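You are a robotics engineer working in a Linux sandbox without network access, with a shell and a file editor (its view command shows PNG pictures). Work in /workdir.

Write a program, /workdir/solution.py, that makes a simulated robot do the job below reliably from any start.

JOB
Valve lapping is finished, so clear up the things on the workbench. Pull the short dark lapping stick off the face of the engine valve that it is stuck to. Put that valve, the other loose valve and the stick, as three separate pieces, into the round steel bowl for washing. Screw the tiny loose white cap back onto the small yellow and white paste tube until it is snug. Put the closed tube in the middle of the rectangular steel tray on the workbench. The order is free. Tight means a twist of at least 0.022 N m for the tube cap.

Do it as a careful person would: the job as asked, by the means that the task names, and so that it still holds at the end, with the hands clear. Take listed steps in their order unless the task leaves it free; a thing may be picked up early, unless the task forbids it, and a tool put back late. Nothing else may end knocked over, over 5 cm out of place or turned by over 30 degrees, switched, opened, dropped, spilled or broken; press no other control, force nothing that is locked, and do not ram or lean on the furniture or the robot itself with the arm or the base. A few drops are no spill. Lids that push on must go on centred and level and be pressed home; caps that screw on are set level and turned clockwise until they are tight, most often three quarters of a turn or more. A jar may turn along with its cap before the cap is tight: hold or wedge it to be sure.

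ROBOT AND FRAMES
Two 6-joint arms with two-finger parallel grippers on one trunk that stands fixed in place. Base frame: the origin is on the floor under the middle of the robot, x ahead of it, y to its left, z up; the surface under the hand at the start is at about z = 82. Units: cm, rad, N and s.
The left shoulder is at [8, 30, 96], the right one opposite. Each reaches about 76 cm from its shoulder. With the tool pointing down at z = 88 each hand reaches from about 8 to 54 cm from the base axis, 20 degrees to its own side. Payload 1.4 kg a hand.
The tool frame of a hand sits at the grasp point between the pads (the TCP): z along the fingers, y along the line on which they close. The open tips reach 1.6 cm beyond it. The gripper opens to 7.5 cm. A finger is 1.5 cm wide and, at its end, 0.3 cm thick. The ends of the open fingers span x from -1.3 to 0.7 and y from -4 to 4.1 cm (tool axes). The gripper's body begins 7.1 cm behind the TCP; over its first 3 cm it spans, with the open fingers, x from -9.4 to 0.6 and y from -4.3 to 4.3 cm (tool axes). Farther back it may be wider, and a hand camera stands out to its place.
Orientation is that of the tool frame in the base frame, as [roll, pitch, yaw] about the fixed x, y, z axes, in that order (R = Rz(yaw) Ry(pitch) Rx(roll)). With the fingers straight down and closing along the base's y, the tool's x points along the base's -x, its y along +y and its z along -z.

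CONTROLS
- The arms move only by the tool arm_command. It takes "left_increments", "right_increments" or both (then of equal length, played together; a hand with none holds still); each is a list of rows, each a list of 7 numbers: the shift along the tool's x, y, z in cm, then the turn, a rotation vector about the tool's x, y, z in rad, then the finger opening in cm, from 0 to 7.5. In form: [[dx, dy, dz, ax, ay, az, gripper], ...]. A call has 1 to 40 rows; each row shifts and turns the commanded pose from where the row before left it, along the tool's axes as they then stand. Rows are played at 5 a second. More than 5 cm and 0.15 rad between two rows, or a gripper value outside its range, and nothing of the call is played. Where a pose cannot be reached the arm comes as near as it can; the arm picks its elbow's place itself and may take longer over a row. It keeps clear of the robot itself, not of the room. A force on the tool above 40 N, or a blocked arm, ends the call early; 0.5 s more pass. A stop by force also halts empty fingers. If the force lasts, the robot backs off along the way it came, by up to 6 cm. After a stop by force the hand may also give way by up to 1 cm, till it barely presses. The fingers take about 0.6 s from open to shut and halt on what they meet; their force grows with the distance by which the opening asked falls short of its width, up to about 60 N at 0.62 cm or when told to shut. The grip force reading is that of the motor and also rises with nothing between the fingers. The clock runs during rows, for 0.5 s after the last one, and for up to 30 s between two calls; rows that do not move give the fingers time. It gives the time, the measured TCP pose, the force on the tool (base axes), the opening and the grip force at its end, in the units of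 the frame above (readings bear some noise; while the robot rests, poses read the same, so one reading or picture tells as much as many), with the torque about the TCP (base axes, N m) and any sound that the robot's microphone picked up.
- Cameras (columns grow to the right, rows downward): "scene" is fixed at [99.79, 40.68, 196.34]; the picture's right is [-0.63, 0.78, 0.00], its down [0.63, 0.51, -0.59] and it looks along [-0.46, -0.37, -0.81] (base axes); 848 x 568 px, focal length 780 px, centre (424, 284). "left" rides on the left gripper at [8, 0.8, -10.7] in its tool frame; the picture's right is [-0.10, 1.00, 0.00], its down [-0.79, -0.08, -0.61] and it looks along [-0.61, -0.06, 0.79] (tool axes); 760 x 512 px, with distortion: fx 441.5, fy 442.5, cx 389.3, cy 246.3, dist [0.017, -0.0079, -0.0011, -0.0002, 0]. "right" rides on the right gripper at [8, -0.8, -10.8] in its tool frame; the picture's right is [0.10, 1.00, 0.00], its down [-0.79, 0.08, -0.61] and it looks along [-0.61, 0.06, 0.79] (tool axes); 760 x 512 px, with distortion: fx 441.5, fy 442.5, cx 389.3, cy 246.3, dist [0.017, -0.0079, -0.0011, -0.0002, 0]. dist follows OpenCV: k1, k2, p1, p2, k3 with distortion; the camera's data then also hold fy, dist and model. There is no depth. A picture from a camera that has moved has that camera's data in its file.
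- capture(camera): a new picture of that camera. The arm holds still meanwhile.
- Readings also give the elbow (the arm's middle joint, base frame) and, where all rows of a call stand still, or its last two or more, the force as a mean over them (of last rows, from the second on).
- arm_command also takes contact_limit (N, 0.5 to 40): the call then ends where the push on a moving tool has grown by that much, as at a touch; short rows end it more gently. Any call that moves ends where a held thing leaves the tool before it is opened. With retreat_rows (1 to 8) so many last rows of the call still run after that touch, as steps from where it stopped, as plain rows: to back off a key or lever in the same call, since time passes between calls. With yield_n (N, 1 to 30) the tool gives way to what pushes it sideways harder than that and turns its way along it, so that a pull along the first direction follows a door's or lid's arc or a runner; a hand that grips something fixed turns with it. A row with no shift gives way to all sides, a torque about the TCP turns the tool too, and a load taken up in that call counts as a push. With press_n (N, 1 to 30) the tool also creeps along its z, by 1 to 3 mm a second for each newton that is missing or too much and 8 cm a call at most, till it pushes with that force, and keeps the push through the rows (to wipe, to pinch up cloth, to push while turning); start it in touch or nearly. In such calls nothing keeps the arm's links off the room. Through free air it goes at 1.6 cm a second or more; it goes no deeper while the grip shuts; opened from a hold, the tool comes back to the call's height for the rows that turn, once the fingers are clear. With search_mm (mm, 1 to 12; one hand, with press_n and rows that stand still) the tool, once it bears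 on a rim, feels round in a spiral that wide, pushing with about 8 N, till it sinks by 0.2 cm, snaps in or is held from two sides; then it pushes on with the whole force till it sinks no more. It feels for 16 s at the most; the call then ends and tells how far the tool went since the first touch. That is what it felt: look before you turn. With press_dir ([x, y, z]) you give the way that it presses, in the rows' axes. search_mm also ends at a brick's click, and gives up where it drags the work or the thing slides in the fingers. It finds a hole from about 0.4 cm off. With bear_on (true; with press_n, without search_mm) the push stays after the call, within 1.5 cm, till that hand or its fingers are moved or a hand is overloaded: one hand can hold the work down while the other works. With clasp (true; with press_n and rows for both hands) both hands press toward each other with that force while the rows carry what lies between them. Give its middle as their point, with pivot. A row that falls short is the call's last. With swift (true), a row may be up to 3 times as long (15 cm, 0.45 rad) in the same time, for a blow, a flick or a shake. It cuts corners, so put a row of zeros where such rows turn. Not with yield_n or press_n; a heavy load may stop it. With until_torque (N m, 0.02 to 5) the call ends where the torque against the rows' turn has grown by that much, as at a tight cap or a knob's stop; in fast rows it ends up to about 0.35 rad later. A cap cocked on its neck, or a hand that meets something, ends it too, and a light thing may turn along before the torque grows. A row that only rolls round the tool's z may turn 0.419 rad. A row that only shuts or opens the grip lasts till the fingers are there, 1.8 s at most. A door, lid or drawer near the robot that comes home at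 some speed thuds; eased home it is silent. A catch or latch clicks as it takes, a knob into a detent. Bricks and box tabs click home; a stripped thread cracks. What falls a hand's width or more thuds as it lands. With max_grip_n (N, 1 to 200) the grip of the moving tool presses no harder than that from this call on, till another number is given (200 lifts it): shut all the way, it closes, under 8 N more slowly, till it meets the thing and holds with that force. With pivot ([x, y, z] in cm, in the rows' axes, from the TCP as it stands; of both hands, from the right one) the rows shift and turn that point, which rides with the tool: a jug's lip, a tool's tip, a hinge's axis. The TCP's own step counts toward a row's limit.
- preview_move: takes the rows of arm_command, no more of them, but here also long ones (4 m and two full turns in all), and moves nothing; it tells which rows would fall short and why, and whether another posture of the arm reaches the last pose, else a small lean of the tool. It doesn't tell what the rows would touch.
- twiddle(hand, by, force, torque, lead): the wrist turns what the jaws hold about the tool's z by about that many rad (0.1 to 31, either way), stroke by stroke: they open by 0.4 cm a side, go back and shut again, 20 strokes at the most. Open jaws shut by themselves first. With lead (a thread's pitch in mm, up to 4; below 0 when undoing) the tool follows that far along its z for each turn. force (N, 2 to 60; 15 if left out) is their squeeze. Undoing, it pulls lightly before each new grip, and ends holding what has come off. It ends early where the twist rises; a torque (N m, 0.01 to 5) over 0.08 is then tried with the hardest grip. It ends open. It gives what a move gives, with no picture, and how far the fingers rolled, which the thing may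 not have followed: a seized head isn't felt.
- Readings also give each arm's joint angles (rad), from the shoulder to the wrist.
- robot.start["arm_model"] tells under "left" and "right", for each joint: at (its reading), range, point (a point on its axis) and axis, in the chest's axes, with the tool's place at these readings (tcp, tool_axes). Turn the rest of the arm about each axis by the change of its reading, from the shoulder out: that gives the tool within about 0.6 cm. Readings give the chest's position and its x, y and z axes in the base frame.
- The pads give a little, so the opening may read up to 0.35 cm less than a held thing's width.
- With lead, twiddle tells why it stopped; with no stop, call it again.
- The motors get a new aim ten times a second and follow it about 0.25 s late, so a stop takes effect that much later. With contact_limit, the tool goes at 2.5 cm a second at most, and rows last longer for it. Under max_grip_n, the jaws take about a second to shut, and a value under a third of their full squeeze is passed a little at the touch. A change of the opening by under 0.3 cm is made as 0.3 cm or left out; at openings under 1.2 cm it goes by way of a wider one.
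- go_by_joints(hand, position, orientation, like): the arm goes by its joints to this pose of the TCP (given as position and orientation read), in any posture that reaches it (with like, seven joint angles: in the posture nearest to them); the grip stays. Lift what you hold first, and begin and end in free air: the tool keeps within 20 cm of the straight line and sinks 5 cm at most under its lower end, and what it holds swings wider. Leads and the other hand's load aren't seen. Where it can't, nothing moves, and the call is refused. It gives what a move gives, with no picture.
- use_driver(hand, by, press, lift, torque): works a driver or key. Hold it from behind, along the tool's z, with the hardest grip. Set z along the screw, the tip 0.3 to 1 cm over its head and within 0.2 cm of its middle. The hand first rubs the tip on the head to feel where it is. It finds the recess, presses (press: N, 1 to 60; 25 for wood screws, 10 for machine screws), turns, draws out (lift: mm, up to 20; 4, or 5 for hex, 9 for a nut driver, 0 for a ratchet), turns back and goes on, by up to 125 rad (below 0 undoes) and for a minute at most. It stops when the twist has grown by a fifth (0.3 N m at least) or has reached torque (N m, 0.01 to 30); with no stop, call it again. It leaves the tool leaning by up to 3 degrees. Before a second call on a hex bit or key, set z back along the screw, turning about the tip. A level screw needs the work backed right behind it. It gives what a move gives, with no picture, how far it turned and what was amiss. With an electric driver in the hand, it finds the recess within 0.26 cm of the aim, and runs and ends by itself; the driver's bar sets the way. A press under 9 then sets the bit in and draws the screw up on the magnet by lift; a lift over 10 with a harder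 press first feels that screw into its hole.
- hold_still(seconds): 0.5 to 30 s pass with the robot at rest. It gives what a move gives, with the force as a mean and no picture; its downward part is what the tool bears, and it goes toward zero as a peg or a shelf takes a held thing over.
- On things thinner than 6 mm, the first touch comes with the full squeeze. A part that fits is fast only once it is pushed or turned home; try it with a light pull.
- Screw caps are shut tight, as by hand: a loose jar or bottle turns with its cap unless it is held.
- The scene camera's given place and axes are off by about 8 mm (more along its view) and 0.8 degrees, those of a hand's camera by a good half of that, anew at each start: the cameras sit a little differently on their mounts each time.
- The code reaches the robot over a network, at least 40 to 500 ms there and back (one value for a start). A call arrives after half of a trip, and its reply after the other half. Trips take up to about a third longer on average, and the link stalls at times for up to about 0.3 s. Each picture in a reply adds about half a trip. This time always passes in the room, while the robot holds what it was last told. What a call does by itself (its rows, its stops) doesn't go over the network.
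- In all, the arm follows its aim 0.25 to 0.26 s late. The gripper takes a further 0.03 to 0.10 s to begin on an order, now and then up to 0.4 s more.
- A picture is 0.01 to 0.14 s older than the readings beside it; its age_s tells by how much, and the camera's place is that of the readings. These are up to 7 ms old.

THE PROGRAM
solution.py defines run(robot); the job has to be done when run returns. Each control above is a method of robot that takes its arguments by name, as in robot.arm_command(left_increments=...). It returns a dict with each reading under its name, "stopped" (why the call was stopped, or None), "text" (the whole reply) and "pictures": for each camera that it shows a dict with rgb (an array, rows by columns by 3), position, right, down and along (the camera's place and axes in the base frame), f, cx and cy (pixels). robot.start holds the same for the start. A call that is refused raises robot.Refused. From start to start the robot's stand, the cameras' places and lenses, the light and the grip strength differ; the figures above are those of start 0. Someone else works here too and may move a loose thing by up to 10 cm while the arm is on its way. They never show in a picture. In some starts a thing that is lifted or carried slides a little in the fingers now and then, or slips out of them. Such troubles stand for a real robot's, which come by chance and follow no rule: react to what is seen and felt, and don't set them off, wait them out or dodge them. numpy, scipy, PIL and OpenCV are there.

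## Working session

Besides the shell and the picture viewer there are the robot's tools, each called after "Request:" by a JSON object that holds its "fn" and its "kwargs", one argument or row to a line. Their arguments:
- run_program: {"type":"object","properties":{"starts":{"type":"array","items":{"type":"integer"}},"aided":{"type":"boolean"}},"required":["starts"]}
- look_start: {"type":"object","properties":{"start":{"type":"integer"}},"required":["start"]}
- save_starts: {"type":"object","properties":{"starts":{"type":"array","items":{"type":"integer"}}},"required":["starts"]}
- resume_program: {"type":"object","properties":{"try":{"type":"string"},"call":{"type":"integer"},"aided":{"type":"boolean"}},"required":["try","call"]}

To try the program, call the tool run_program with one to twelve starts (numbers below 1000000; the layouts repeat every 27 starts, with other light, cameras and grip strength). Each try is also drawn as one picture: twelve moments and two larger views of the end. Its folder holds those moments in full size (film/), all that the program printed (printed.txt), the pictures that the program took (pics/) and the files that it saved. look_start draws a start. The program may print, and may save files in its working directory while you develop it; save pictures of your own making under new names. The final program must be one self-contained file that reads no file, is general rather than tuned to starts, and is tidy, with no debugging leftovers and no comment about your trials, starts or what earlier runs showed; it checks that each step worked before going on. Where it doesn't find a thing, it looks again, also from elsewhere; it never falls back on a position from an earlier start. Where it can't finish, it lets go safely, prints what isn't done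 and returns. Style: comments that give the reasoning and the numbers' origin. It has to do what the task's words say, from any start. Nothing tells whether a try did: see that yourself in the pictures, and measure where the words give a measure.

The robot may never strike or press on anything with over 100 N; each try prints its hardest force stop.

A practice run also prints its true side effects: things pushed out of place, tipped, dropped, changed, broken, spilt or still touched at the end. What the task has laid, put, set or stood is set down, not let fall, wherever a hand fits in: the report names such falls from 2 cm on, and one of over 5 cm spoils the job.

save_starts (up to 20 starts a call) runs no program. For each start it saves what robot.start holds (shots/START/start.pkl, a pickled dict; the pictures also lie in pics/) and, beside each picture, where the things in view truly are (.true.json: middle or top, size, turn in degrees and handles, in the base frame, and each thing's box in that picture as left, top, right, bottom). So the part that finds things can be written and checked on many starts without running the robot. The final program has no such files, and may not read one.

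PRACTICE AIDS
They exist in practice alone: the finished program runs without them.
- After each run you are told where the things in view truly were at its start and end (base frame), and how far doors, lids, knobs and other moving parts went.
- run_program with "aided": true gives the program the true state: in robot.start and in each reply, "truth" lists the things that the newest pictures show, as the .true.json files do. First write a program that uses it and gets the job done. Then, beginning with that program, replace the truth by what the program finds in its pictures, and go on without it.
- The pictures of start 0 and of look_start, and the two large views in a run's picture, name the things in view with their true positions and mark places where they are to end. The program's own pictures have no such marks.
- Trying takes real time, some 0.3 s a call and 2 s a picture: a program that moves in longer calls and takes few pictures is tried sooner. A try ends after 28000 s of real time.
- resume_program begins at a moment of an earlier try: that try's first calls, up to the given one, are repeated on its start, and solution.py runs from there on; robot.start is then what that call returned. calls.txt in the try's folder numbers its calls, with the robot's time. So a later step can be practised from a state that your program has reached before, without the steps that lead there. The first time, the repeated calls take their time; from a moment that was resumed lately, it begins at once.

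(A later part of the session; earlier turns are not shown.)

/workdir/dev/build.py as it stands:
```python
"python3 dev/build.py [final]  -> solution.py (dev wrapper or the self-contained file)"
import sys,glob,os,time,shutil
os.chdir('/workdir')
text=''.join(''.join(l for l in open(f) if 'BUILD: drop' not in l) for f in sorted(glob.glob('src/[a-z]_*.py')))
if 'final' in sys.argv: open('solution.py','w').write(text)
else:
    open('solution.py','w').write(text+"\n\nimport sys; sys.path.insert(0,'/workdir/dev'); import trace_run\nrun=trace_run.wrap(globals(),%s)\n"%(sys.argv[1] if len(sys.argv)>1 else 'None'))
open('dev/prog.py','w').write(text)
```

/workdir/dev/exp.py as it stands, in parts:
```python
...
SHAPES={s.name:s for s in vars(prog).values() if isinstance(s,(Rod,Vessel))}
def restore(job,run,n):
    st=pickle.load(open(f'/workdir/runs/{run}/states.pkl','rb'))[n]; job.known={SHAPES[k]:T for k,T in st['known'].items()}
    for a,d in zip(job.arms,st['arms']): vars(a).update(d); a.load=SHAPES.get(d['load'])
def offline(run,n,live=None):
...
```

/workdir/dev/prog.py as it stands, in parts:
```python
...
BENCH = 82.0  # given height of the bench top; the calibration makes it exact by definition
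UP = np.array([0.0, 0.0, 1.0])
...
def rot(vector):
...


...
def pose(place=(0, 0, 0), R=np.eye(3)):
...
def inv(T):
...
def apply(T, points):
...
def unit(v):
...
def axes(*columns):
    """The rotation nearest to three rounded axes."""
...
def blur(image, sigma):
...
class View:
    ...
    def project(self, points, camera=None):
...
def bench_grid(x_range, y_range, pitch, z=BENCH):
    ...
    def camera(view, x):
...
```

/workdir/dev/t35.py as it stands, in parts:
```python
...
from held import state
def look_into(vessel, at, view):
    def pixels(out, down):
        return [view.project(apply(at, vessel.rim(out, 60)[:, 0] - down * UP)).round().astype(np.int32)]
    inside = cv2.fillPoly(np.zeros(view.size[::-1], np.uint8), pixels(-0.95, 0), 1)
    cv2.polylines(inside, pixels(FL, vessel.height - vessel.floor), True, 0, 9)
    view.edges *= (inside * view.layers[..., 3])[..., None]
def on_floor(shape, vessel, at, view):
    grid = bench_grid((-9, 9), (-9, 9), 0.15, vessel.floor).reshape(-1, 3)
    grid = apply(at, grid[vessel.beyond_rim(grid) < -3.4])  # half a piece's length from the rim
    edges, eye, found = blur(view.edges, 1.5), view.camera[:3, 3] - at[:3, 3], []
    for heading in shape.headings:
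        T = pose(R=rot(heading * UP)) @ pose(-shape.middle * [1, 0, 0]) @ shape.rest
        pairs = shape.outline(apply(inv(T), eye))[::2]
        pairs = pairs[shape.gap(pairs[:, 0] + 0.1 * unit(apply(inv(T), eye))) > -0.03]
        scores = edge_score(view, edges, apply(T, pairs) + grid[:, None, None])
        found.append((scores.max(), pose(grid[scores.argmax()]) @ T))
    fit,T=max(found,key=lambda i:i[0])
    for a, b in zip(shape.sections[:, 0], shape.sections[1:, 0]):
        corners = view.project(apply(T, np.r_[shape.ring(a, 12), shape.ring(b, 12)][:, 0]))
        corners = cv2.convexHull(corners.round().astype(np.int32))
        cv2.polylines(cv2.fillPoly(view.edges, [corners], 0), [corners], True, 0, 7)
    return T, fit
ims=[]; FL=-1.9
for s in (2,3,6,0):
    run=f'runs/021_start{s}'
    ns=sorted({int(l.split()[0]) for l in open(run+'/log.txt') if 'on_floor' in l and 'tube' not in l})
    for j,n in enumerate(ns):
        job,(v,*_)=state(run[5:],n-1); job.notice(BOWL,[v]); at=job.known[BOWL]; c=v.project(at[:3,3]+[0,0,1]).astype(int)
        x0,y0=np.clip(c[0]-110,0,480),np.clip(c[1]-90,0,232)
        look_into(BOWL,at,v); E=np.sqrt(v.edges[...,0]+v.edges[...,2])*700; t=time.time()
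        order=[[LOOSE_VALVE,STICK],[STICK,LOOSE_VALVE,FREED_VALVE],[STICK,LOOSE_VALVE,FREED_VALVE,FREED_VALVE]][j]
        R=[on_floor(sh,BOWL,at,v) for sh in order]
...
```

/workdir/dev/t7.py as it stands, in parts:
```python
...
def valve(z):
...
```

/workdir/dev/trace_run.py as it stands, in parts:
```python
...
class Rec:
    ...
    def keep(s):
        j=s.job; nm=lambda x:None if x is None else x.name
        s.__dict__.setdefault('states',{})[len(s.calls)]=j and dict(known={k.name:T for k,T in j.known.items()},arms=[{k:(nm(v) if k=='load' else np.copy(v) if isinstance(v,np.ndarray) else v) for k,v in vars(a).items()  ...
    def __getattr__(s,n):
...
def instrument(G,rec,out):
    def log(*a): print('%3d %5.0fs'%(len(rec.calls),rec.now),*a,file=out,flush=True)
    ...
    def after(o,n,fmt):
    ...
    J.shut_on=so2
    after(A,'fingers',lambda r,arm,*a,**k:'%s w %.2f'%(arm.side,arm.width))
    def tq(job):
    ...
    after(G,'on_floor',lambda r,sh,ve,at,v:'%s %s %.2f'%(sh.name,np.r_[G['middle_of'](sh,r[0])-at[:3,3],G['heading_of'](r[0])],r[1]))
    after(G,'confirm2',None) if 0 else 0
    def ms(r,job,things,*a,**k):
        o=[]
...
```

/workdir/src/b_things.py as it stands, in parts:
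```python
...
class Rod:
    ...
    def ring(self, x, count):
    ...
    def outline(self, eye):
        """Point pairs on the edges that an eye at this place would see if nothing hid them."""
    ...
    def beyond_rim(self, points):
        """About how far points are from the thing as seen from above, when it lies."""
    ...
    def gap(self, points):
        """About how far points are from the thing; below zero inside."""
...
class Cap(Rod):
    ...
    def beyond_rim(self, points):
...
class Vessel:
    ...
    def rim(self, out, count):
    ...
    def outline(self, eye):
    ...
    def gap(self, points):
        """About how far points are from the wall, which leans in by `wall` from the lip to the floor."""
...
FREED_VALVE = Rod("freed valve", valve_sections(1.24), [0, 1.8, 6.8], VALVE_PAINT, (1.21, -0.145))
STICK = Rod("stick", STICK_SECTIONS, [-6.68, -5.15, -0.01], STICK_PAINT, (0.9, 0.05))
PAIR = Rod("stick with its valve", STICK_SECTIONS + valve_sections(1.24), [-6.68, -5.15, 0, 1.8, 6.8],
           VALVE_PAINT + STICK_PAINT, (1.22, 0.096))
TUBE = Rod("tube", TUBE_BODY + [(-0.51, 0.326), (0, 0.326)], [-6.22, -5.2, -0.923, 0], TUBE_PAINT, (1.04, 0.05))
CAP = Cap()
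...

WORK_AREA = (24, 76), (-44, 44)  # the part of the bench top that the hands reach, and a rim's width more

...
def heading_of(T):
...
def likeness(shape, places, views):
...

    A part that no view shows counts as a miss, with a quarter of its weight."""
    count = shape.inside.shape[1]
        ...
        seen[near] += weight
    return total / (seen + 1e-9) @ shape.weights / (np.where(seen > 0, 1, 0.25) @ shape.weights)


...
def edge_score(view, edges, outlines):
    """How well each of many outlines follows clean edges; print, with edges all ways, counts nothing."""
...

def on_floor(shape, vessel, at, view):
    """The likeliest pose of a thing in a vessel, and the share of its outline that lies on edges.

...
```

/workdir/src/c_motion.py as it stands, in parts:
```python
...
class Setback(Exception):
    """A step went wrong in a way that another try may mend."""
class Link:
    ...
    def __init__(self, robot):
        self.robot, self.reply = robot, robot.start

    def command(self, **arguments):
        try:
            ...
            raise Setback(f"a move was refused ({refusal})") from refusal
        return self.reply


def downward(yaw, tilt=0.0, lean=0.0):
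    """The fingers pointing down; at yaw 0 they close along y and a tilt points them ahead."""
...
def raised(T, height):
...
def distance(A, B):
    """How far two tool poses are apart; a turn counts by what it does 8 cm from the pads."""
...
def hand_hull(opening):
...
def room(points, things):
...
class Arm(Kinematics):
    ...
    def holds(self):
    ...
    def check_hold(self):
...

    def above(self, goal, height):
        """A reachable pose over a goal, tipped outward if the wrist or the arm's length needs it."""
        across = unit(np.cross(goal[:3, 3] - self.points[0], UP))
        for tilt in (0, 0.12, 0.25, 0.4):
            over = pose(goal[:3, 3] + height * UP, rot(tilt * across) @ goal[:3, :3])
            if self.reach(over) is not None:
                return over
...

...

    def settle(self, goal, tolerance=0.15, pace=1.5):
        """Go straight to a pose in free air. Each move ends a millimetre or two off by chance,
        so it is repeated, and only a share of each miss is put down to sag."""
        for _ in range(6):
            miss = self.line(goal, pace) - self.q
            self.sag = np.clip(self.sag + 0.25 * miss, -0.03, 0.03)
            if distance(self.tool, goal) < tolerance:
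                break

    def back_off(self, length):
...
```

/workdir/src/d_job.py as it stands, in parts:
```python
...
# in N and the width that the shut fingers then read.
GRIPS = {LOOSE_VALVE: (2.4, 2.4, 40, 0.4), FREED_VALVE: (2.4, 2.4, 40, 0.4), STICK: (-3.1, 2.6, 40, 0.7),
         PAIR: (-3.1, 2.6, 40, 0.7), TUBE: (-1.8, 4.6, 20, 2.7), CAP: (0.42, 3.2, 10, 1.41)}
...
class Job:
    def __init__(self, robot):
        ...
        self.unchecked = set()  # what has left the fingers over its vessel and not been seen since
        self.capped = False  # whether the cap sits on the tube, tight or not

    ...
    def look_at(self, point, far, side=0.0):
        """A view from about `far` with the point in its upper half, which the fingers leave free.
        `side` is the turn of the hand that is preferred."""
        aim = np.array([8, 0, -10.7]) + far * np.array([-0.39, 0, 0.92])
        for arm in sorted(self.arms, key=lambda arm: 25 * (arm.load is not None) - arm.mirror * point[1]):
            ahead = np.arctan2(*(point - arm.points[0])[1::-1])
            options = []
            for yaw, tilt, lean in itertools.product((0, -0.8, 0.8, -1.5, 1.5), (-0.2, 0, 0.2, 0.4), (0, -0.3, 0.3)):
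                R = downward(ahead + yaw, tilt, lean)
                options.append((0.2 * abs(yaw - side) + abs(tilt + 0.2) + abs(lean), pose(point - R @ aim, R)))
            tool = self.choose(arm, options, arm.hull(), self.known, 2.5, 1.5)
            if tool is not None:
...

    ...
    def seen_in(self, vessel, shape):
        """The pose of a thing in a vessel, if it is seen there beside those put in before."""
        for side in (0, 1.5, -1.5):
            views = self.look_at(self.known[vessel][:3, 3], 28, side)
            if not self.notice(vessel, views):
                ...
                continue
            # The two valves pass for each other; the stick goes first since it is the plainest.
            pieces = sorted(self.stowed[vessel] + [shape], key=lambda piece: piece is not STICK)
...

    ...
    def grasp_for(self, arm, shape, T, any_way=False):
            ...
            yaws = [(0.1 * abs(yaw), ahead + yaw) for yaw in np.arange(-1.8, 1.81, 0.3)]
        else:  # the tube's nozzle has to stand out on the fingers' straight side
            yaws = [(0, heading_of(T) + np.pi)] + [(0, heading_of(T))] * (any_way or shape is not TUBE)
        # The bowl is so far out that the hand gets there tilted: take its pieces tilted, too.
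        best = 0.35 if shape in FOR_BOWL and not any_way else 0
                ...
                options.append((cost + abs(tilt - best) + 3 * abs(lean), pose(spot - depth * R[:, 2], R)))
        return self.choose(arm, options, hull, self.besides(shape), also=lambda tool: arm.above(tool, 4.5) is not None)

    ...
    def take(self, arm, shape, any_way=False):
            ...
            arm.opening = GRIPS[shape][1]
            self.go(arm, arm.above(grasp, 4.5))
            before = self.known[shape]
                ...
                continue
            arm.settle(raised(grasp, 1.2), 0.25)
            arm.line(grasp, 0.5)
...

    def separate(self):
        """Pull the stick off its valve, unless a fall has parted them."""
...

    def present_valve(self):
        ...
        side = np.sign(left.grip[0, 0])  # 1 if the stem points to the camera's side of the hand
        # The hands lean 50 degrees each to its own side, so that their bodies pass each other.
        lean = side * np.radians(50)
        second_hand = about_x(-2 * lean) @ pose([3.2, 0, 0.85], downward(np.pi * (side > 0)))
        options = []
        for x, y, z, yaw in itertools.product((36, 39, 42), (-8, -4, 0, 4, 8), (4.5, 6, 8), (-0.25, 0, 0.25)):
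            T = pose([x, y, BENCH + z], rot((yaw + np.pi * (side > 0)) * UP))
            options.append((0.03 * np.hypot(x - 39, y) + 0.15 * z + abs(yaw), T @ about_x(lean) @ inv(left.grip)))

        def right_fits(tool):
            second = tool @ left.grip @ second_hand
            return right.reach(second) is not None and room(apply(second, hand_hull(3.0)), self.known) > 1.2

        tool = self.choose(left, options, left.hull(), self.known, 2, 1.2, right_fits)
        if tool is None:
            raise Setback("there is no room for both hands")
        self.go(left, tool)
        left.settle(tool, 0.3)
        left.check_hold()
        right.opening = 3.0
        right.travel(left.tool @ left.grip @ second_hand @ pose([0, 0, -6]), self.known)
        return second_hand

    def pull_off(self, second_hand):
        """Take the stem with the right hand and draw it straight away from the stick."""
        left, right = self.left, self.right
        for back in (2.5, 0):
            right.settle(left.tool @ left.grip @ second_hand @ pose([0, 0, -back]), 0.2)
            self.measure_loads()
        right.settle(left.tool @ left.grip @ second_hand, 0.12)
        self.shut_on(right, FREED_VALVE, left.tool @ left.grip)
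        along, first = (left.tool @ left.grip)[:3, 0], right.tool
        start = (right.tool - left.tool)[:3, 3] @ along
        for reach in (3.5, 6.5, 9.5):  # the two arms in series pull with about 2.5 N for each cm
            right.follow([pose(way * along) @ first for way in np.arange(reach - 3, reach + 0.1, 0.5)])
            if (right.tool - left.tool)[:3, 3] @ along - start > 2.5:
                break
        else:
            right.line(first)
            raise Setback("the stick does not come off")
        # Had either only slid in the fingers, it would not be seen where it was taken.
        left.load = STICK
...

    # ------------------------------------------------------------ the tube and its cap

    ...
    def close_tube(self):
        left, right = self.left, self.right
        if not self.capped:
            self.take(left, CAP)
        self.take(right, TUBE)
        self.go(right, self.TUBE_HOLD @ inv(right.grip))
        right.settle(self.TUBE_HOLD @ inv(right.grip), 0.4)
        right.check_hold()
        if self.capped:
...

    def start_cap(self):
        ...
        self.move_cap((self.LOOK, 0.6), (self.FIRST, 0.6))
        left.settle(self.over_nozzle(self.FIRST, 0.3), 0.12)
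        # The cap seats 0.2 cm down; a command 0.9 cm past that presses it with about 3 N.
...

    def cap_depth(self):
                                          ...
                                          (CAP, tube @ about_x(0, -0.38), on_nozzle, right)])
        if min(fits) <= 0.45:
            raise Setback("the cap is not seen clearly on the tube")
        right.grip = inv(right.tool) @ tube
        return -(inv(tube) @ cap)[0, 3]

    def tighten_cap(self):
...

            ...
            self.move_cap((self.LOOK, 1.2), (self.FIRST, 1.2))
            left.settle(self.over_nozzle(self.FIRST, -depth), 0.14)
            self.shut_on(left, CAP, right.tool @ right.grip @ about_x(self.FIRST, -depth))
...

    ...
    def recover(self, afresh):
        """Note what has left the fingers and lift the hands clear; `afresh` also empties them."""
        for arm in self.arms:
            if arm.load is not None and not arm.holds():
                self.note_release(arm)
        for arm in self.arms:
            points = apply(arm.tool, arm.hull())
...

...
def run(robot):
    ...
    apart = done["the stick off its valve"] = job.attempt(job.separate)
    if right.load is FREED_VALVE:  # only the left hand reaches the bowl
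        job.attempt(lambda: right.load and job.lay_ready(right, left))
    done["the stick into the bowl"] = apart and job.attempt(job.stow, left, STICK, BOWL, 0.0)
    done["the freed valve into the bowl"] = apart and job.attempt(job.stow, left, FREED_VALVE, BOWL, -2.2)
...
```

```bash
cd /workdir; python3 - <<'E'
import re
def sub(path,a,b):
    s=open(path).read(); assert s.count(a)==1,(path,a,s.count(a)); open(path,'w').write(s.replace(a,b))
B,C,D='src/b_things.py','src/c_motion.py','src/d_job.py'
# ---- things
sub(B,'''    A part that no view shows counts as a miss, with a quarter of its weight."""''','''    A part that no view shows counts as a miss, with half its weight."""''')
sub(B,'np.where(seen > 0, 1, 0.25)','np.where(seen > 0, 1, 0.5)')
sub(B,"WORK_AREA = (24, 76), (-44, 44)","WORK_AREA = (26.5, 76), (-44, 44)")
s=open(B).read(); s=s[:s.index('def on_floor(')]+'''def look_into(vessel, at, view):
    """Wipe all edges from a view but those inside a vessel that are not the vessel's own."""
    def pixels(out, down):
        return [view.project(apply(at, vessel.rim(out, 60)[:, 0] - down * UP)).round().astype(np.int32)]

    inside = cv2.fillPoly(np.zeros(view.size[::-1], np.uint8), pixels(-0.95, 0), 1)
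    cv2.polylines(inside, pixels(-0.3 - vessel.wall, vessel.height - vessel.floor), True, 0, 9)
    view.edges *= (inside * view.layers[..., 3])[..., None]


def on_floor(shape, vessel, at, view):
    """The likeliest pose of a thing in a vessel, and how well its outline follows edges there.

    Steel does not stand out from steel by its colour, so only edges count. Those of the
    thing are then wiped from the view, so that it is not found twice."""
    grid = bench_grid((-7, 7), (-7, 7), 0.17, vessel.floor).reshape(-1, 3)
    grid = apply(at, grid[vessel.beyond_rim(grid) < -3.4])  # half a piece's length from the rim
    edges, eye, found = blur(view.edges, 1.5), view.camera[:3, 3] - at[:3, 3], []
    for heading in shape.headings:
        T = pose(R=rot(heading * UP)) @ pose(-shape.middle * [1, 0, 0]) @ shape.rest
        pairs = shape.outline(apply(inv(T), eye))[::3]
        pairs = pairs[shape.gap(pairs[:, 0] + 0.1 * unit(apply(inv(T), eye))) > -0.03]
        scores = edge_score(view, edges, apply(T, pairs) + grid[:, None, None])
        found.append((pose(grid[scores.argmax()]) @ T, scores.max()))
    T, score = max(found, key=lambda item: item[1])
    for a, b in zip(shape.sections[:, 0], shape.sections[1:, 0]):
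        corners = view.project(apply(T, np.r_[shape.ring(a, 12), shape.ring(b, 12)][:, 0]))
        corners = cv2.convexHull(corners.round().astype(np.int32))
        cv2.polylines(cv2.fillPoly(view.edges, [corners], 0), [corners], True, 0, 7)
    return T, score
'''; open(B,'w').write(s)
# ---- motion
sub(C,'''        self.robot, self.reply = robot, robot.start
''','''        self.robot, self.reply = robot, robot.start
        self.popped = False  # whether the stick's suction cup has been heard to let go
''')
sub(C,'''        return self.reply


def downward''','''        self.popped |= "pop" in str(self.reply.get("heard"))
        return self.reply


def downward''')
sub(C,'''    def above(self, goal, height):
        """A reachable pose over a goal, tipped outward if the wrist or the arm's length needs it."""''','''    def above(self, goal, height, back=0.0):
        """A reachable pose over a goal and `back` along the fingers, tipped outward if the wrist
        or the arm's length needs it."""''')
sub(C,'''rot(tilt * across) @ goal[:3, :3])
''','''rot(tilt * across) @ goal[:3, :3]) @ pose([0, 0, -back])
''')
sub(C,'''    def settle(self, goal, tolerance=0.15, pace=1.5):
        """Go straight to a pose in free air. Each move ends a millimetre or two off by chance,
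        so it is repeated, and only a share of each miss is put down to sag."""
        for _ in range(6):
            miss = self.line(goal, pace) - self.q
            self.sag = np.clip(self.sag + 0.25 * miss, -0.03, 0.03)
            if distance(self.tool, goal) < tolerance:
                break
''','''    def settle(self, goal, tolerance):
        """Go straight to a pose in free air, to within one tolerance or one for each of the tool's axes.

        Each move ends about a millimetre off by chance, so it is repeated, and only a share
        of each miss is put down to sag."""
        for _ in range(8):
            miss = self.line(goal) - self.q
            self.sag = np.clip(self.sag + 0.25 * miss, -0.03, 0.03)
            if np.linalg.norm((inv(goal) @ self.tool)[:3, 3] / tolerance) < 1:
                break
''')
# ---- job
sub(D,"FREED_VALVE: (2.4, 2.4, 40, 0.4)","FREED_VALVE: (2.4, 2.4, 200, 0.4)")
sub(D,'''            for yaw, tilt, lean in itertools.product((0, -0.8, 0.8, -1.5, 1.5), (-0.2, 0, 0.2, 0.4), (0, -0.3, 0.3)):
                R = downward(ahead + yaw, tilt, lean)
                options.append((0.2 * abs(yaw - side) + abs(tilt + 0.2) + abs(lean), pose(point - R @ aim, R)))
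''','''            for turn, tilt in itertools.product(np.arange(-1.95, 2, 0.65), np.arange(-0.2, 0.75, 0.1)):
                R = downward(ahead, tilt) @ rot([0, 0, turn])
                options.append((0.25 * abs(turn - side) + np.arccos(-R[2] @ sight), pose(point - R @ aim, R)))
''')
sub(D,'''        """A view from about `far` with the point in its upper half, which the fingers leave free.
        `side` is the turn of the hand that is preferred."""
        aim = np.array([8, 0, -10.7]) + far * np.array([-0.39, 0, 0.92])
''','''        """A steep view from about `far` with the point in its upper half, which the fingers leave
        free. `side` is the turn of the hand that is preferred."""
        sight = unit(np.array([-0.39, 0, 0.92]))
        aim = np.array([8, 0, -10.7]) + far * sight
''')
sub(D,'''        for side in (0, 1.5, -1.5):
            views''','''        for side in (-2, 2, 0):  # a hand turned aside brings its camera farthest over the near wall
            views''')
sub(D,'''            # The two valves pass''','''            look_into(vessel, self.known[vessel], views[0])
            # The two valves pass''')
sub(D,'''        else:  # the tube's nozzle has to stand out on the fingers' straight side
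            yaws = [(0, heading_of(T) + np.pi)] + [(0, heading_of(T))] * (any_way or shape is not TUBE)
''','''        else:  # for the other hand, the nozzle has to point to the camera's side and the stem away from it
            needed = {} if any_way else {TUBE: [np.pi], PAIR: [0]}
            yaws = [(0, heading_of(T) + turn) for turn in needed.get(shape, [0, np.pi])]
''')
sub(D,"also=lambda tool: arm.above(tool, 4.5) is not None)","also=lambda tool: arm.above(tool, 0, 6) is not None)")
sub(D,"self.go(arm, arm.above(grasp, 4.5))","self.go(arm, arm.above(grasp, 0, 6))")
sub(D,"arm.settle(raised(grasp, 1.2), 0.25)","arm.settle(raised(grasp, 2.4), 0.25)")
s=open(D).read()
a,b=s.index('    def separate(self):'),s.index("    # ------------------------------------------------------------ the tube and its cap")
s=s[:a]+'''    # The hands lean 50 degrees each to its own side, so that their bodies pass each other.
    # The right one takes the stem deep between its pads: the cup may let go at its first touch.
    LEAN = np.radians(50)
    STEM_GRIP = about_x(2 * LEAN) @ pose([2.4, 0, 0.2], downward(0))

    def separate(self):
        """Pull the stick off its valve, unless a fall has parted them."""
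        if self.link.popped:
            return
        try:
            self.take(self.left, PAIR)
        except Missing:
            self.find(STICK)
            self.find(FREED_VALVE)
            return
        self.present_valve()
        try:
            self.pull_off()
        finally:
            if not self.link.popped and self.left.holds() and self.left.load is PAIR:
                self.right.let_go(3.0)
            self.right.back_off(4)

    def stem_grip(self, back=0.0):
        return self.left.tool @ self.left.grip @ self.STEM_GRIP @ pose([0, 0, -back])

    def present_valve(self):
        """Hold the stick level, low over the bench, and bring the right hand up to the valve."""
        left, right = self.left, self.right
        options = []
        for x, y, z, yaw in itertools.product((36, 39, 42), (-8, -4, 0, 4, 8), (4.5, 6, 8), (-0.25, 0, 0.25)):
            T = pose([x, y, BENCH + z], rot(yaw * UP))
            options.append((0.03 * np.hypot(x - 39, y) + 0.15 * z + abs(yaw), T @ about_x(-self.LEAN) @ inv(left.grip)))

        def right_fits(tool):
            second = tool @ left.grip @ self.STEM_GRIP
            return right.reach(second) is not None and room(apply(second, hand_hull(3.0)), self.known) > 1.2

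        tool = self.choose(left, options, left.hull(), self.known, 2, 1.2, right_fits)
        if tool is None:
            raise Setback("there is no room for both hands")
        self.go(left, tool)
        left.settle(tool, 0.3)
        left.check_hold()
        right.opening = 3.0
        right.travel(self.stem_grip(6), self.known)

    def pull_off(self):
        """Take the stem with the right hand and draw it straight away from the stick."""
        left, right = self.left, self.right
        for back in (2.5, 0):
            right.settle(self.stem_grip(back), 0.25)
            self.measure_loads()
        right.settle(self.stem_grip(), (0.3, 0.05, 0.3))
        self.shut_on(right, FREED_VALVE, left.tool @ left.grip)
        along, first = (left.tool @ left.grip)[:3, 0], right.tool
        start = (right.tool - left.tool)[:3, 3] @ along
        for reach in (3.5, 6.5, 9.5):  # the two arms in series pull with about 2.5 N for each cm
            right.follow([pose(way * along) @ first for way in np.arange(reach - 3, reach + 0.1, 0.5)])
            if (right.tool - left.tool)[:3, 3] @ along - start > 2.5:
                break
        else:
            right.line(first)
            raise Setback("the stick does not come off")
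        # Had either only slid in the fingers, it would not be seen where it was taken.
        left.load = STICK
        self.measure_loads()
        self.link.popped = True

'''+s[b:]
open(D,'w').write(s)
E
grep -n "popped" src/*.py
```

```text
src/c_motion.py:15:        self.popped = False  # whether the stick's suction cup has been heard to let go
src/c_motion.py:22:        self.popped |= "pop" in str(self.reply.get("heard"))
src/d_job.py:385:        if self.link.popped:
src/d_job.py:397:            if not self.link.popped and self.left.holds() and self.left.load is PAIR:
src/d_job.py:445:        self.link.popped = True
```

```bash
cd /workdir; cat > dev/ed.py <<'E'
A,B,C,D=['/workdir/src/%s.py'%n for n in('a_core','b_things','c_motion','d_job')]
def sub(path,a,b):
    s=open(path).read(); assert s.count(a)==1,(path,a,s.count(a)); open(path,'w').write(s.replace(a,b))
def span(path,a,b,new):
    "replace from marker a up to (not including) marker b; b=None: to the end"
    s=open(path).read(); assert s.count(a)==1,(a,s.count(a)); i=s.index(a); j=len(s) if b is None else s.index(b,i+1); open(path,'w').write(s[:i]+new+s[j:])
E
python3 - <<'E'
import sys; sys.path.insert(0,'dev'); from ed import *
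sub(C,'''        self.popped = False  # whether the stick's suction cup has been heard to let go
''','''        self.sounds = ""  # all that the microphone has picked up
''')
sub(C,'''        self.popped |= "pop" in str(self.reply.get("heard"))
''','''        self.sounds += str(self.reply.get("heard", ""))
''')
sub(D,'''        self.capped = False  # whether''','''        self.apart = False  # whether the stick is off its valve
        self.capped = False  # whether''')
span(D,'    def separate(self):','    def stem_grip','''    def separate(self):
        """Pull the stick off its valve, unless a fall has parted them."""
        if not self.apart:
            try:
                self.take(self.left, PAIR)
            except Missing:
                self.find(STICK)
                self.find(FREED_VALVE)
            else:
                self.present_valve()
                self.pull_off()
            self.apart = True
        if self.right.load is FREED_VALVE:  # only the left hand reaches the bowl
            self.lay_ready(self.right, self.left)

''')
span(D,'    def pull_off(self):','    # ------------------------------------------------------------ the tube and its cap','''    def pull_off(self):
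        """Take the stem with the right hand and draw it straight away from the stick."""
        left, right = self.left, self.right
        try:
            for back in (2.5, 0):
                right.settle(self.stem_grip(back), 0.25)
                self.measure_loads()
            right.settle(self.stem_grip(), (0.3, 0.05, 0.3))
            self.shut_on(right, FREED_VALVE, left.tool @ left.grip)
            self.draw_apart()
            left.load = STICK
            self.measure_loads()  # had either only slid in the fingers, it would not be seen where it was taken
        except Setback:
            if "pop" not in self.link.sounds:  # then they are still one thing, for one hand to keep
                keeper = left if left.holds() else right
                self.other(keeper).let_go(3.0)
                keeper.load = PAIR if keeper.holds() else None
            raise
        finally:
            right.back_off(4)

    def draw_apart(self):
        left, right = self.left, self.right
        along, first = (left.tool @ left.grip)[:3, 0], right.tool
        start = (right.tool - left.tool)[:3, 3] @ along
        for reach in (3.5, 6.5, 9.5):  # the two arms in series pull with about 2.5 N for each cm
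            right.follow([pose(way * along) @ first for way in np.arange(reach - 3, reach + 0.1, 0.5)])
            if (right.tool - left.tool)[:3, 3] @ along - start > 2.5:
                return
        right.line(first)
        raise Setback("the stick does not come off")

''')
sub(D,'''        if not self.capped:
            self.take(left, CAP)
        self.take(right, TUBE)''','''        if not self.capped:
            try:
                self.take(left, CAP)
            except Missing:
                self.capped = True  # it may have been left on the nozzle, which is looked at next
        self.take(right, TUBE)''')
sub(D,'''        if min(fits) <= 0.45:
            raise Setback("the cap is not seen clearly on the tube")''','''        if min(fits) <= 0.45:
            self.capped = False
            raise Setback("the cap is not seen clearly on the tube")''')
sub(D,"left.settle(self.over_nozzle(self.FIRST, 0.3), 0.12)","left.settle(self.over_nozzle(self.FIRST, 0.3), (0.1, 0.1, 0.25))")
sub(D,"left.settle(self.over_nozzle(self.FIRST, -depth), 0.14)","left.settle(self.over_nozzle(self.FIRST, -depth), (0.15, 0.12, 0.2))")
sub(D,'''        for arm in self.arms:
            if arm.load is not None and not arm.holds():
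                self.note_release(arm)
''','''        if "pop" in self.link.sounds:  # the suction cup has let go
            self.apart = True
            self.known.pop(PAIR, None)
        for arm in self.arms:
            if arm.load is PAIR and self.apart:
                arm.load = STICK
            if arm.load is not None and not arm.holds():
                self.note_release(arm)
''')
sub(D,'''    if right.load is FREED_VALVE:  # only the left hand reaches the bowl
        job.attempt(lambda: right.load and job.lay_ready(right, left))
''','')
s=open('dev/trace_run.py').read()
s=s.replace("""    after(G,'confirm2',None) if 0 else 0
""","""    si=J.seen_in; of=G['on_floor']; last=[]
    def of2(*a): last[:]=a; return of(*a)
    G['on_floor']=of2
    def si2(job,ve,sh):
        r=si(job,ve,sh)
        if last: log('   (negative test)'); of(G['FREED_VALVE'] if ve.name=='bowl' else sh,*last[1:])
        return r
    J.seen_in=si2
""")
s=s.replace("""states',{})[len(s.calls)]=j and dict(""","""states',{})[len(s.calls)]=j and dict(flags=(j.apart,j.capped,j.link.sounds,{k.name:[x.name for x in v] for k,v in j.stowed.items()},[x.name for x in j.unchecked]),""")
s=s.replace("""    after(A,'fingers'""","""    if hasattr(rec,'start') and rec.start.get('truth') is not None: pass
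    after(A,'fingers'""").replace("""    if hasattr(rec,'start') and rec.start.get('truth') is not None: pass
""","")
open('dev/trace_run.py','w').write(s)
s=open('dev/exp.py').read()
s=s.replace("""    for a,d in zip(job.arms""","""    if 'flags' in st: job.apart,job.capped,job.link.sounds,sw,un=st['flags']; job.stowed={SHAPES[k]:[SHAPES[x] for x in v] for k,v in sw.items()}; job.unchecked={SHAPES[x] for x in un}
    for a,d in zip(job.arms""")
open('dev/exp.py','w').write(s)
E
python3 dev/build.py; python3 - <<'E'
import sys; sys.path.insert(0,'/workdir/dev')
from exp import *
job,rec=offline('021_start6',52)
print(job.stem_grip().round(2), job.right.reach(job.stem_grip()), job.right.tool.round(2))
# clearance between the two hands
T=job.stem_grip(); P=apply(inv(job.left.tool)@T,hand_hull(3.0)); L=hand_hull(0.7)
print(np.linalg.norm(P[:,None]-L,axis=2).min(), room(apply(T,hand_hull(3.0)),{PAIR:job.left.tool@job.left.grip}), apply(T,hand_hull(3.0))[:,2].min())
E
```

```text
[[-1.    0.   -0.   41.27]
 [ 0.    0.64  0.77 -0.11]
 [ 0.    0.77 -0.64 86.48]
 [ 0.    0.    0.    1.  ]] [0.41 0.68 1.67 0.36 0.77 0.59] [[-1.    0.    0.   42.16]
 [ 0.    0.64  0.77 -5.27]
 [ 0.    0.77 -0.64 90.9 ]
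 [ 0.    0.    0.    1.  ]]
2.612206676891649 1.3190461828038258 84.05250254593956
```

Request:
{"fn": "run_program", "kwargs": {
  "starts": [1,4,5,7,8,9,10,11],
  "aided": true
}}

```text
start 1: the program ran to its end; ended at 262 s after 115 calls; force stops 1, the hardest at 40 N; side effects: none; picture: runs/022_start1/film.png
truly, at the start (base frame, cm): intake valve middle [51.9, 5.4, 83.5], turned -90.0 degrees; steel wash bowl middle [63.0, 18.0, 85.0], turned -90.0 degrees; exhaust valve middle [47.9, 15.2, 82.6], turned 148.0 degrees; lapping stick middle [45.9, 8.2, 82.9], turned -90.0 degrees; valve paste tube middle [45.0, -16.1, 82.9], turned 90.0 degrees; small steel tray middle [61.0, -22.0, 84.0], turned -90.0 degrees; wire brush middle [42.4, -48.6, 82.8], turned -90.0 degrees; tube cap middle [45.0, 0.0, 82.4], turned -90.0 degrees; paint brush middle [65.0, -48.0, 82.7], turned -70.0 degrees; cotton rag middle [67.8, 57.6, 82.1], its own corners [[57.0, 68.3, 82.2], [57.1, 46.7, 82.2], [78.9, 46.8, 82.1], [78.5, 68.8, 82.2]], 98% lying open
truly, at the end (base frame, cm): intake valve middle [63.5, 15.7, 83.3], turned -90.0 degrees; steel wash bowl middle [63.0, 18.0, 85.0], turned -90.0 degrees; exhaust valve middle [63.3, 20.1, 83.1], turned 112.0 degrees; lapping stick middle [63.8, 17.7, 83.2], turned -96.0 degrees; valve paste tube middle [45.0, -16.1, 82.9], turned 90.0 degrees; small steel tray middle [61.0, -22.0, 84.0], turned -90.0 degrees; tube cap middle [45.3, 0.2, 82.4], turned -80.0 degrees; wire brush middle [42.4, -48.6, 82.8], turned -90.0 degrees; left workbench drawer middle [49.7, 26.7, 67.0], slid to 0.0 (shut 0.0, open 32.0); right workbench drawer middle [49.7, -31.8, 67.0], slid to 0.0 (shut 0.0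, open 32.0); cylinder head middle [83.4, -0.5, 86.5], turned 180.0 degrees; paint brush middle [65.0, -48.0, 82.7], turned -70.0 degrees
truly, parts that move: left workbench drawer slides from 0 (shut) to 320 (open) mm: 0 at the start, 0 to 0 on the way, 0 at the end; right workbench drawer slides from 0 (shut) to 320 (open) mm: 0 at the start, 0 to 0 on the way, 0 at the end
Setback: the left arm stopped (stopped in row 2 (left hand): the force on the tool passed its limit at 40 N (the readings are from after the stop); the commanded pose is now the measured one).
Setback: the left arm cannot follow a path.
Setback: the left arm cannot follow a path.
Setback: the left arm cannot follow a path.
Setback: the left arm cannot follow a path.
Setback: the left arm cannot follow a path.
Setback: the left arm cannot follow a path.
Setback: the left arm cannot follow a path.
Setback: the left arm cannot follow a path.
Setback: the left arm cannot follow a path.
Not done: the cap tight on the tube; the closed tube into the tray; the hands clear.

start 4: the program ran to its end; ended at 480 s after 225 calls; force stops 0; side effects: none; picture: runs/022_start4/film.png
truly, at the start (base frame, cm): intake valve middle [51.9, 10.4, 83.5], turned -90.0 degrees; steel wash bowl middle [63.0, 23.0, 85.0], turned -90.0 degrees; exhaust valve middle [47.9, 20.2, 82.6], turned 148.0 degrees; lapping stick middle [45.9, 13.2, 82.9], turned -90.0 degrees; valve paste tube middle [45.0, -11.1, 82.9], turned 90.0 degrees; small steel tray middle [61.0, -17.0, 84.0], turned -90.0 degrees; wire brush middle [42.4, -43.6, 82.8], turned -90.0 degrees; tube cap middle [45.0, 5.0, 82.4], turned -90.0 degrees; paint brush middle [65.0, -43.0, 82.7], turned -70.0 degrees; cotton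 rag middle [67.8, 62.6, 82.1], its own corners [[57.0, 73.3, 82.2], [57.1, 51.7, 82.2], [78.9, 51.8, 82.1], [78.5, 73.8, 82.2]], 98% lying open
truly, at the end (base frame, cm): intake valve middle [62.3, 21.4, 83.1], turned -95.0 degrees; steel wash bowl middle [62.9, 22.9, 85.0], turned -90.0 degrees; exhaust valve middle [63.5, 25.3, 83.1], turned 66.0 degrees; lapping stick middle [63.1, 23.3, 83.2], turned -98.0 degrees; valve paste tube middle [61.4, -17.4, 83.1], turned -64.0 degrees; small steel tray middle [61.0, -17.0, 84.0], turned -90.0 degrees; wire brush middle [42.4, -43.6, 82.8], turned -90.0 degrees; right workbench drawer middle [49.7, -26.8, 67.0], slid to 0.0 (shut 0.0, open 32.0); tube cap middle [60.6, -14.5, 83.2], turned -167.0 degrees; left workbench drawer middle [49.7, 31.7, 67.0], slid to 0.0 (shut 0.0, open 32.0); paint brush middle [65.0, -43.0, 82.7], turned -70.0 degrees
truly, parts that move: left workbench drawer slides from 0 (shut) to 320 (open) mm: 0 at the start, 0 to 0 on the way, 0 at the end; right workbench drawer slides from 0 (shut) to 320 (open) mm: 0 at the start, 0 to 0 on the way, 0 at the end
The job is done.

start 5: the program ran to its end; ended at 449 s after 191 calls; force stops 0; side effects: none; picture: runs/022_start5/film.png
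truly, at the start (base frame, cm): intake valve middle [46.9, 5.4, 83.5], turned -90.0 degrees; steel wash bowl middle [58.0, 18.0, 85.0], turned -90.0 degrees; exhaust valve middle [42.9, 15.2, 82.6], turned 148.0 degrees; lapping stick middle [40.9, 8.2, 82.9], turned -90.0 degrees; valve paste tube middle [40.0, -16.1, 82.9], turned 90.0 degrees; small steel tray middle [56.0, -22.0, 84.0], turned -90.0 degrees; wire brush middle [37.4, -48.6, 82.8], turned -90.0 degrees; paint brush middle [60.0, -48.0, 82.7], turned -70.0 degrees; tube cap middle [40.0, 0.0, 82.4], turned -90.0 degrees; cotton rag middle [62.8, 57.6, 82.1], its own corners [[52.0, 68.3, 82.2], [52.1, 46.7, 82.2], [73.9, 46.8, 82.1], [73.5, 68.8, 82.2]], 98% lying open
truly, at the end (base frame, cm): intake valve middle [57.9, 16.0, 83.2], turned -101.0 degrees; steel wash bowl middle [58.0, 18.0, 85.0], turned -90.0 degrees; exhaust valve middle [58.3, 20.3, 83.1], turned -130.0 degrees; lapping stick middle [57.7, 18.1, 83.2], turned -94.0 degrees; valve paste tube middle [56.0, -22.7, 83.1], turned -84.0 degrees; small steel tray middle [56.0, -22.0, 84.0], turned -90.0 degrees; wire brush middle [37.4, -48.6, 82.8], turned -90.0 degrees; tube cap middle [56.2, -19.8, 83.2], turned 153.0 degrees; right workbench drawer middle [44.7, -31.8, 67.0], slid to 0.0 (shut 0.0, open 32.0); paint brush middle [60.0, -48.0, 82.7], turned -70.0 degrees
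truly, parts that move: left workbench drawer slides from 0 (shut) to 320 (open) mm: 0 at the start, 0 to 0 on the way, 0 at the end; right workbench drawer slides from 0 (shut) to 320 (open) mm: 0 at the start, 0 to 0 on the way, 0 at the end
The job is done.

start 7: the program ran to its end; ended at 457 s after 198 calls; force stops 0; side effects: none; picture: runs/022_start7/film.png
truly, at the start (base frame, cm): intake valve middle [51.9, 15.4, 83.5], turned -90.0 degrees; steel wash bowl middle [63.0, 28.0, 85.0], turned -90.0 degrees; exhaust valve middle [47.9, 25.2, 82.6], turned 148.0 degrees; lapping stick middle [45.9, 18.2, 82.9], turned -90.0 degrees; valve paste tube middle [45.0, -6.1, 82.9], turned 90.0 degrees; small steel tray middle [61.0, -12.0, 84.0], turned -90.0 degrees; wire brush middle [42.4, -38.6, 82.8], turned -90.0 degrees; tube cap middle [45.0, 10.0, 82.4], turned -90.0 degrees; paint brush middle [65.0, -38.0, 82.7], turned -70.0 degrees
truly, at the end (base frame, cm): intake valve middle [63.2, 26.0, 83.1], turned -88.0 degrees; steel wash bowl middle [63.0, 28.0, 85.0], turned -90.0 degrees; exhaust valve middle [63.3, 30.4, 83.0], turned -76.0 degrees; lapping stick middle [63.4, 28.0, 83.1], turned -83.0 degrees; valve paste tube middle [61.3, -11.5, 83.1], turned 118.0 degrees; small steel tray middle [61.0, -12.0, 84.0], turned -90.0 degrees; wire brush middle [42.4, -38.6, 82.8], turned -90.0 degrees; right workbench drawer middle [49.7, -21.8, 67.0], slid to 0.0 (shut 0.0, open 32.0); tube cap middle [62.2, -14.3, 83.2], turned -145.0 degrees; paint brush middle [65.0, -38.0, 82.7], turned -70.0 degrees
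truly, parts that move: left workbench drawer slides from 0 (shut) to 320 (open) mm: 0 at the start, 0 to 0 on the way, 0 at the end; right workbench drawer slides from 0 (shut) to 320 (open) mm: 0 at the start, 0 to 0 on the way, 0 at the end
The job is done.

start 8: the program ran to its end; ended at 477 s after 202 calls; force stops 0; side effects: none; picture: runs/022_start8/film.png
truly, at the start (base frame, cm): intake valve middle [46.9, 10.4, 83.5], turned -90.0 degrees; steel wash bowl middle [58.0, 23.0, 85.0], turned -90.0 degrees; exhaust valve middle [42.9, 20.2, 82.6], turned 148.0 degrees; lapping stick middle [40.9, 13.2, 82.9], turned -90.0 degrees; valve paste tube middle [40.0, -11.1, 82.9], turned 90.0 degrees; small steel tray middle [56.0, -17.0, 84.0], turned -90.0 degrees; wire brush middle [37.4, -43.6, 82.8], turned -90.0 degrees; paint brush middle [60.0, -43.0, 82.7], turned -70.0 degrees; tube cap middle [40.0, 5.0, 82.4], turned -90.0 degrees; cotton rag middle [62.8, 62.6, 82.1], its own corners [[52.0, 73.3, 82.2], [52.1, 51.7, 82.2], [73.9, 51.8, 82.1], [73.5, 73.8, 82.2]], 98% lying open
truly, at the end (base frame, cm): intake valve middle [57.3, 21.2, 83.1], turned 93.0 degrees; steel wash bowl middle [57.9, 22.9, 85.0], turned -90.0 degrees; exhaust valve middle [58.4, 25.1, 83.1], turned -48.0 degrees; lapping stick middle [57.9, 22.8, 83.2], turned 99.0 degrees; valve paste tube middle [56.6, -17.9, 83.1], turned -79.0 degrees; small steel tray middle [56.0, -17.0, 84.0], turned -90.0 degrees; wire brush middle [37.4, -43.6, 82.8], turned -90.0 degrees; tube cap middle [56.6, -14.9, 83.2], turned 114.0 degrees; right workbench drawer middle [44.7, -26.8, 67.0], slid to 0.0 (shut 0.0, open 32.0); paint brush middle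 [60.0, -43.0, 82.7], turned -70.0 degrees
truly, parts that move: left workbench drawer slides from 0 (shut) to 320 (open) mm: 0 at the start, 0 to 0 on the way, 0 at the end; right workbench drawer slides from 0 (shut) to 320 (open) mm: 0 at the start, 0 to 0 on the way, 0 at the end
Setback: the left arm stopped (stopped in row 9 (left hand): the held thing left the tool; the commanded pose is now the measured one).
The job is done.

start 9: the program ran to its end; ended at 420 s after 187 calls; force stops 0; side effects: none; picture: runs/022_start9/film.png
truly, at the start (base frame, cm): intake valve middle [51.9, 10.4, 83.5], turned -90.0 degrees; steel wash bowl middle [63.0, 23.0, 85.0], turned -90.0 degrees; exhaust valve middle [47.9, 20.2, 82.6], turned 148.0 degrees; lapping stick middle [45.9, 13.2, 82.9], turned -90.0 degrees; valve paste tube middle [45.0, -11.1, 82.9], turned 90.0 degrees; small steel tray middle [61.0, -17.0, 84.0], turned -90.0 degrees; wire brush middle [42.4, -43.6, 82.8], turned -90.0 degrees; tube cap middle [45.0, 5.0, 82.4], turned -90.0 degrees; paint brush middle [65.0, -43.0, 82.7], turned -70.0 degrees; cotton rag middle [67.8, 62.6, 82.1], its own corners [[57.0, 73.3, 82.2], [57.1, 51.7, 82.2], [78.9, 51.8, 82.1], [78.5, 73.8, 82.2]], 98% lying open
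truly, at the end (base frame, cm): intake valve middle [62.4, 21.2, 83.1], turned -92.0 degrees; steel wash bowl middle [62.9, 23.0, 85.0], turned -90.0 degrees; exhaust valve middle [63.9, 25.3, 83.1], turned 58.0 degrees; lapping stick middle [63.1, 22.4, 83.1], turned 71.0 degrees; valve paste tube middle [60.9, -17.2, 83.1], turned 107.0 degrees; small steel tray middle [61.0, -17.0, 84.0], turned -90.0 degrees; wire brush middle [42.4, -43.6, 82.8], turned -90.0 degrees; tube cap middle [61.3, -20.1, 83.2], turned 1.0 degrees; right workbench drawer middle [49.7, -26.8, 67.0], slid to 0.0 (shut 0.0, open 32.0); left workbench drawer middle [49.7, 31.7, 67.0], slid to 0.0 (shut 0.0, open 32.0); paint brush middle [65.0, -43.0, 82.7], turned -70.0 degrees
truly, parts that move: left workbench drawer slides from 0 (shut) to 320 (open) mm: 0 at the start, 0 to 0 on the way, 0 at the end; right workbench drawer slides from 0 (shut) to 320 (open) mm: 0 at the start, 0 to 0 on the way, 0 at the end
The job is done.

start 10: the program ran to its end; ended at 520 s after 212 calls; force stops 0; side effects: none; picture: runs/022_start10/film.png
truly, at the start (base frame, cm): intake valve middle [46.9, 5.4, 83.5], turned -90.0 degrees; steel wash bowl middle [58.0, 18.0, 85.0], turned -90.0 degrees; exhaust valve middle [42.9, 15.2, 82.6], turned 148.0 degrees; lapping stick middle [40.9, 8.2, 82.9], turned -90.0 degrees; valve paste tube middle [40.0, -16.1, 82.9], turned 90.0 degrees; small steel tray middle [56.0, -22.0, 84.0], turned -90.0 degrees; wire brush middle [37.4, -48.6, 82.8], turned -90.0 degrees; paint brush middle [60.0, -48.0, 82.7], turned -70.0 degrees; tube cap middle [40.0, 0.0, 82.4], turned -90.0 degrees; cotton rag middle [62.8, 57.6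, 82.1], its own corners [[52.0, 68.3, 82.2], [52.1, 46.7, 82.2], [73.9, 46.8, 82.1], [73.5, 68.8, 82.2]], 98% lying open
truly, at the end (base frame, cm): intake valve middle [57.0, 16.5, 83.2], turned -103.0 degrees; steel wash bowl middle [57.8, 17.9, 85.0], turned -90.0 degrees; exhaust valve middle [58.1, 20.2, 83.1], turned -128.0 degrees; lapping stick middle [58.0, 18.3, 83.2], turned -100.0 degrees; valve paste tube middle [56.4, -22.6, 83.1], turned -85.0 degrees; small steel tray middle [56.0, -22.0, 84.0], turned -90.0 degrees; wire brush middle [37.4, -48.6, 82.8], turned -90.0 degrees; tube cap middle [56.6, -19.6, 83.2], turned 157.0 degrees; paint brush middle [60.0, -48.0, 82.7], turned -70.0 degrees
truly, parts that move: left workbench drawer slides from 0 (shut) to 320 (open) mm: 0 at the start, 0 to 0 on the way, 0 at the end; right workbench drawer slides from 0 (shut) to 320 (open) mm: 0 at the start, 0 to 0 on the way, 0 at the end
The job is done.

start 11: the program ran to its end; ended at 526 s after 212 calls; force stops 0; side effects: none; picture: runs/022_start11/film.png
truly, at the start (base frame, cm): intake valve middle [51.9, 5.4, 83.5], turned -90.0 degrees; steel wash bowl middle [63.0, 18.0, 85.0], turned -90.0 degrees; exhaust valve middle [47.9, 15.2, 82.6], turned 148.0 degrees; lapping stick middle [45.9, 8.2, 82.9], turned -90.0 degrees; valve paste tube middle [45.0, -16.1, 82.9], turned 90.0 degrees; small steel tray middle [61.0, -22.0, 84.0], turned -90.0 degrees; wire brush middle [42.4, -48.6, 82.8], turned -90.0 degrees; tube cap middle [45.0, 0.0, 82.4], turned -90.0 degrees; paint brush middle [65.0, -48.0, 82.7], turned -70.0 degrees; cotton rag middle [67.8, 57.6, 82.1], its own corners [[57.0, 68.3,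 82.2], [57.1, 46.7, 82.2], [78.9, 46.8, 82.1], [78.5, 68.8, 82.2]], 98% lying open
truly, at the end (base frame, cm): intake valve middle [62.6, 16.2, 83.1], turned -100.0 degrees; steel wash bowl middle [63.1, 18.1, 85.0], turned -90.0 degrees; exhaust valve middle [62.9, 20.1, 83.1], turned -117.0 degrees; lapping stick middle [63.5, 17.8, 83.1], turned -94.0 degrees; valve paste tube middle [61.3, -20.8, 83.1], turned 122.0 degrees; small steel tray middle [61.0, -22.0, 84.0], turned -90.0 degrees; wire brush middle [42.4, -48.6, 82.8], turned -90.0 degrees; tube cap middle [62.4, -23.5, 83.2], turned 21.0 degrees; left workbench drawer middle [49.7, 26.7, 67.0], slid to 0.0 (shut 0.0, open 32.0); right workbench drawer middle [49.7, -31.8, 67.0], slid to 0.0 (shut 0.0, open 32.0); paint brush middle [65.0, -48.0, 82.7], turned -70.0 degrees
truly, parts that move: left workbench drawer slides from 0 (shut) to 320 (open) mm: 0 at the start, 0 to 0 on the way, 0 at the end; right workbench drawer slides from 0 (shut) to 320 (open) mm: 0 at the start, 0 to 0 on the way, 0 at the end
Setback: the left arm cannot follow a path.
Setback: the left arm cannot follow a path.
Setback: the left arm stopped (stopped in row 17 (left hand): the held thing left the tool; the commanded pose is now the measured one).
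Setback: the right arm cannot follow a path.
The job is done.
```

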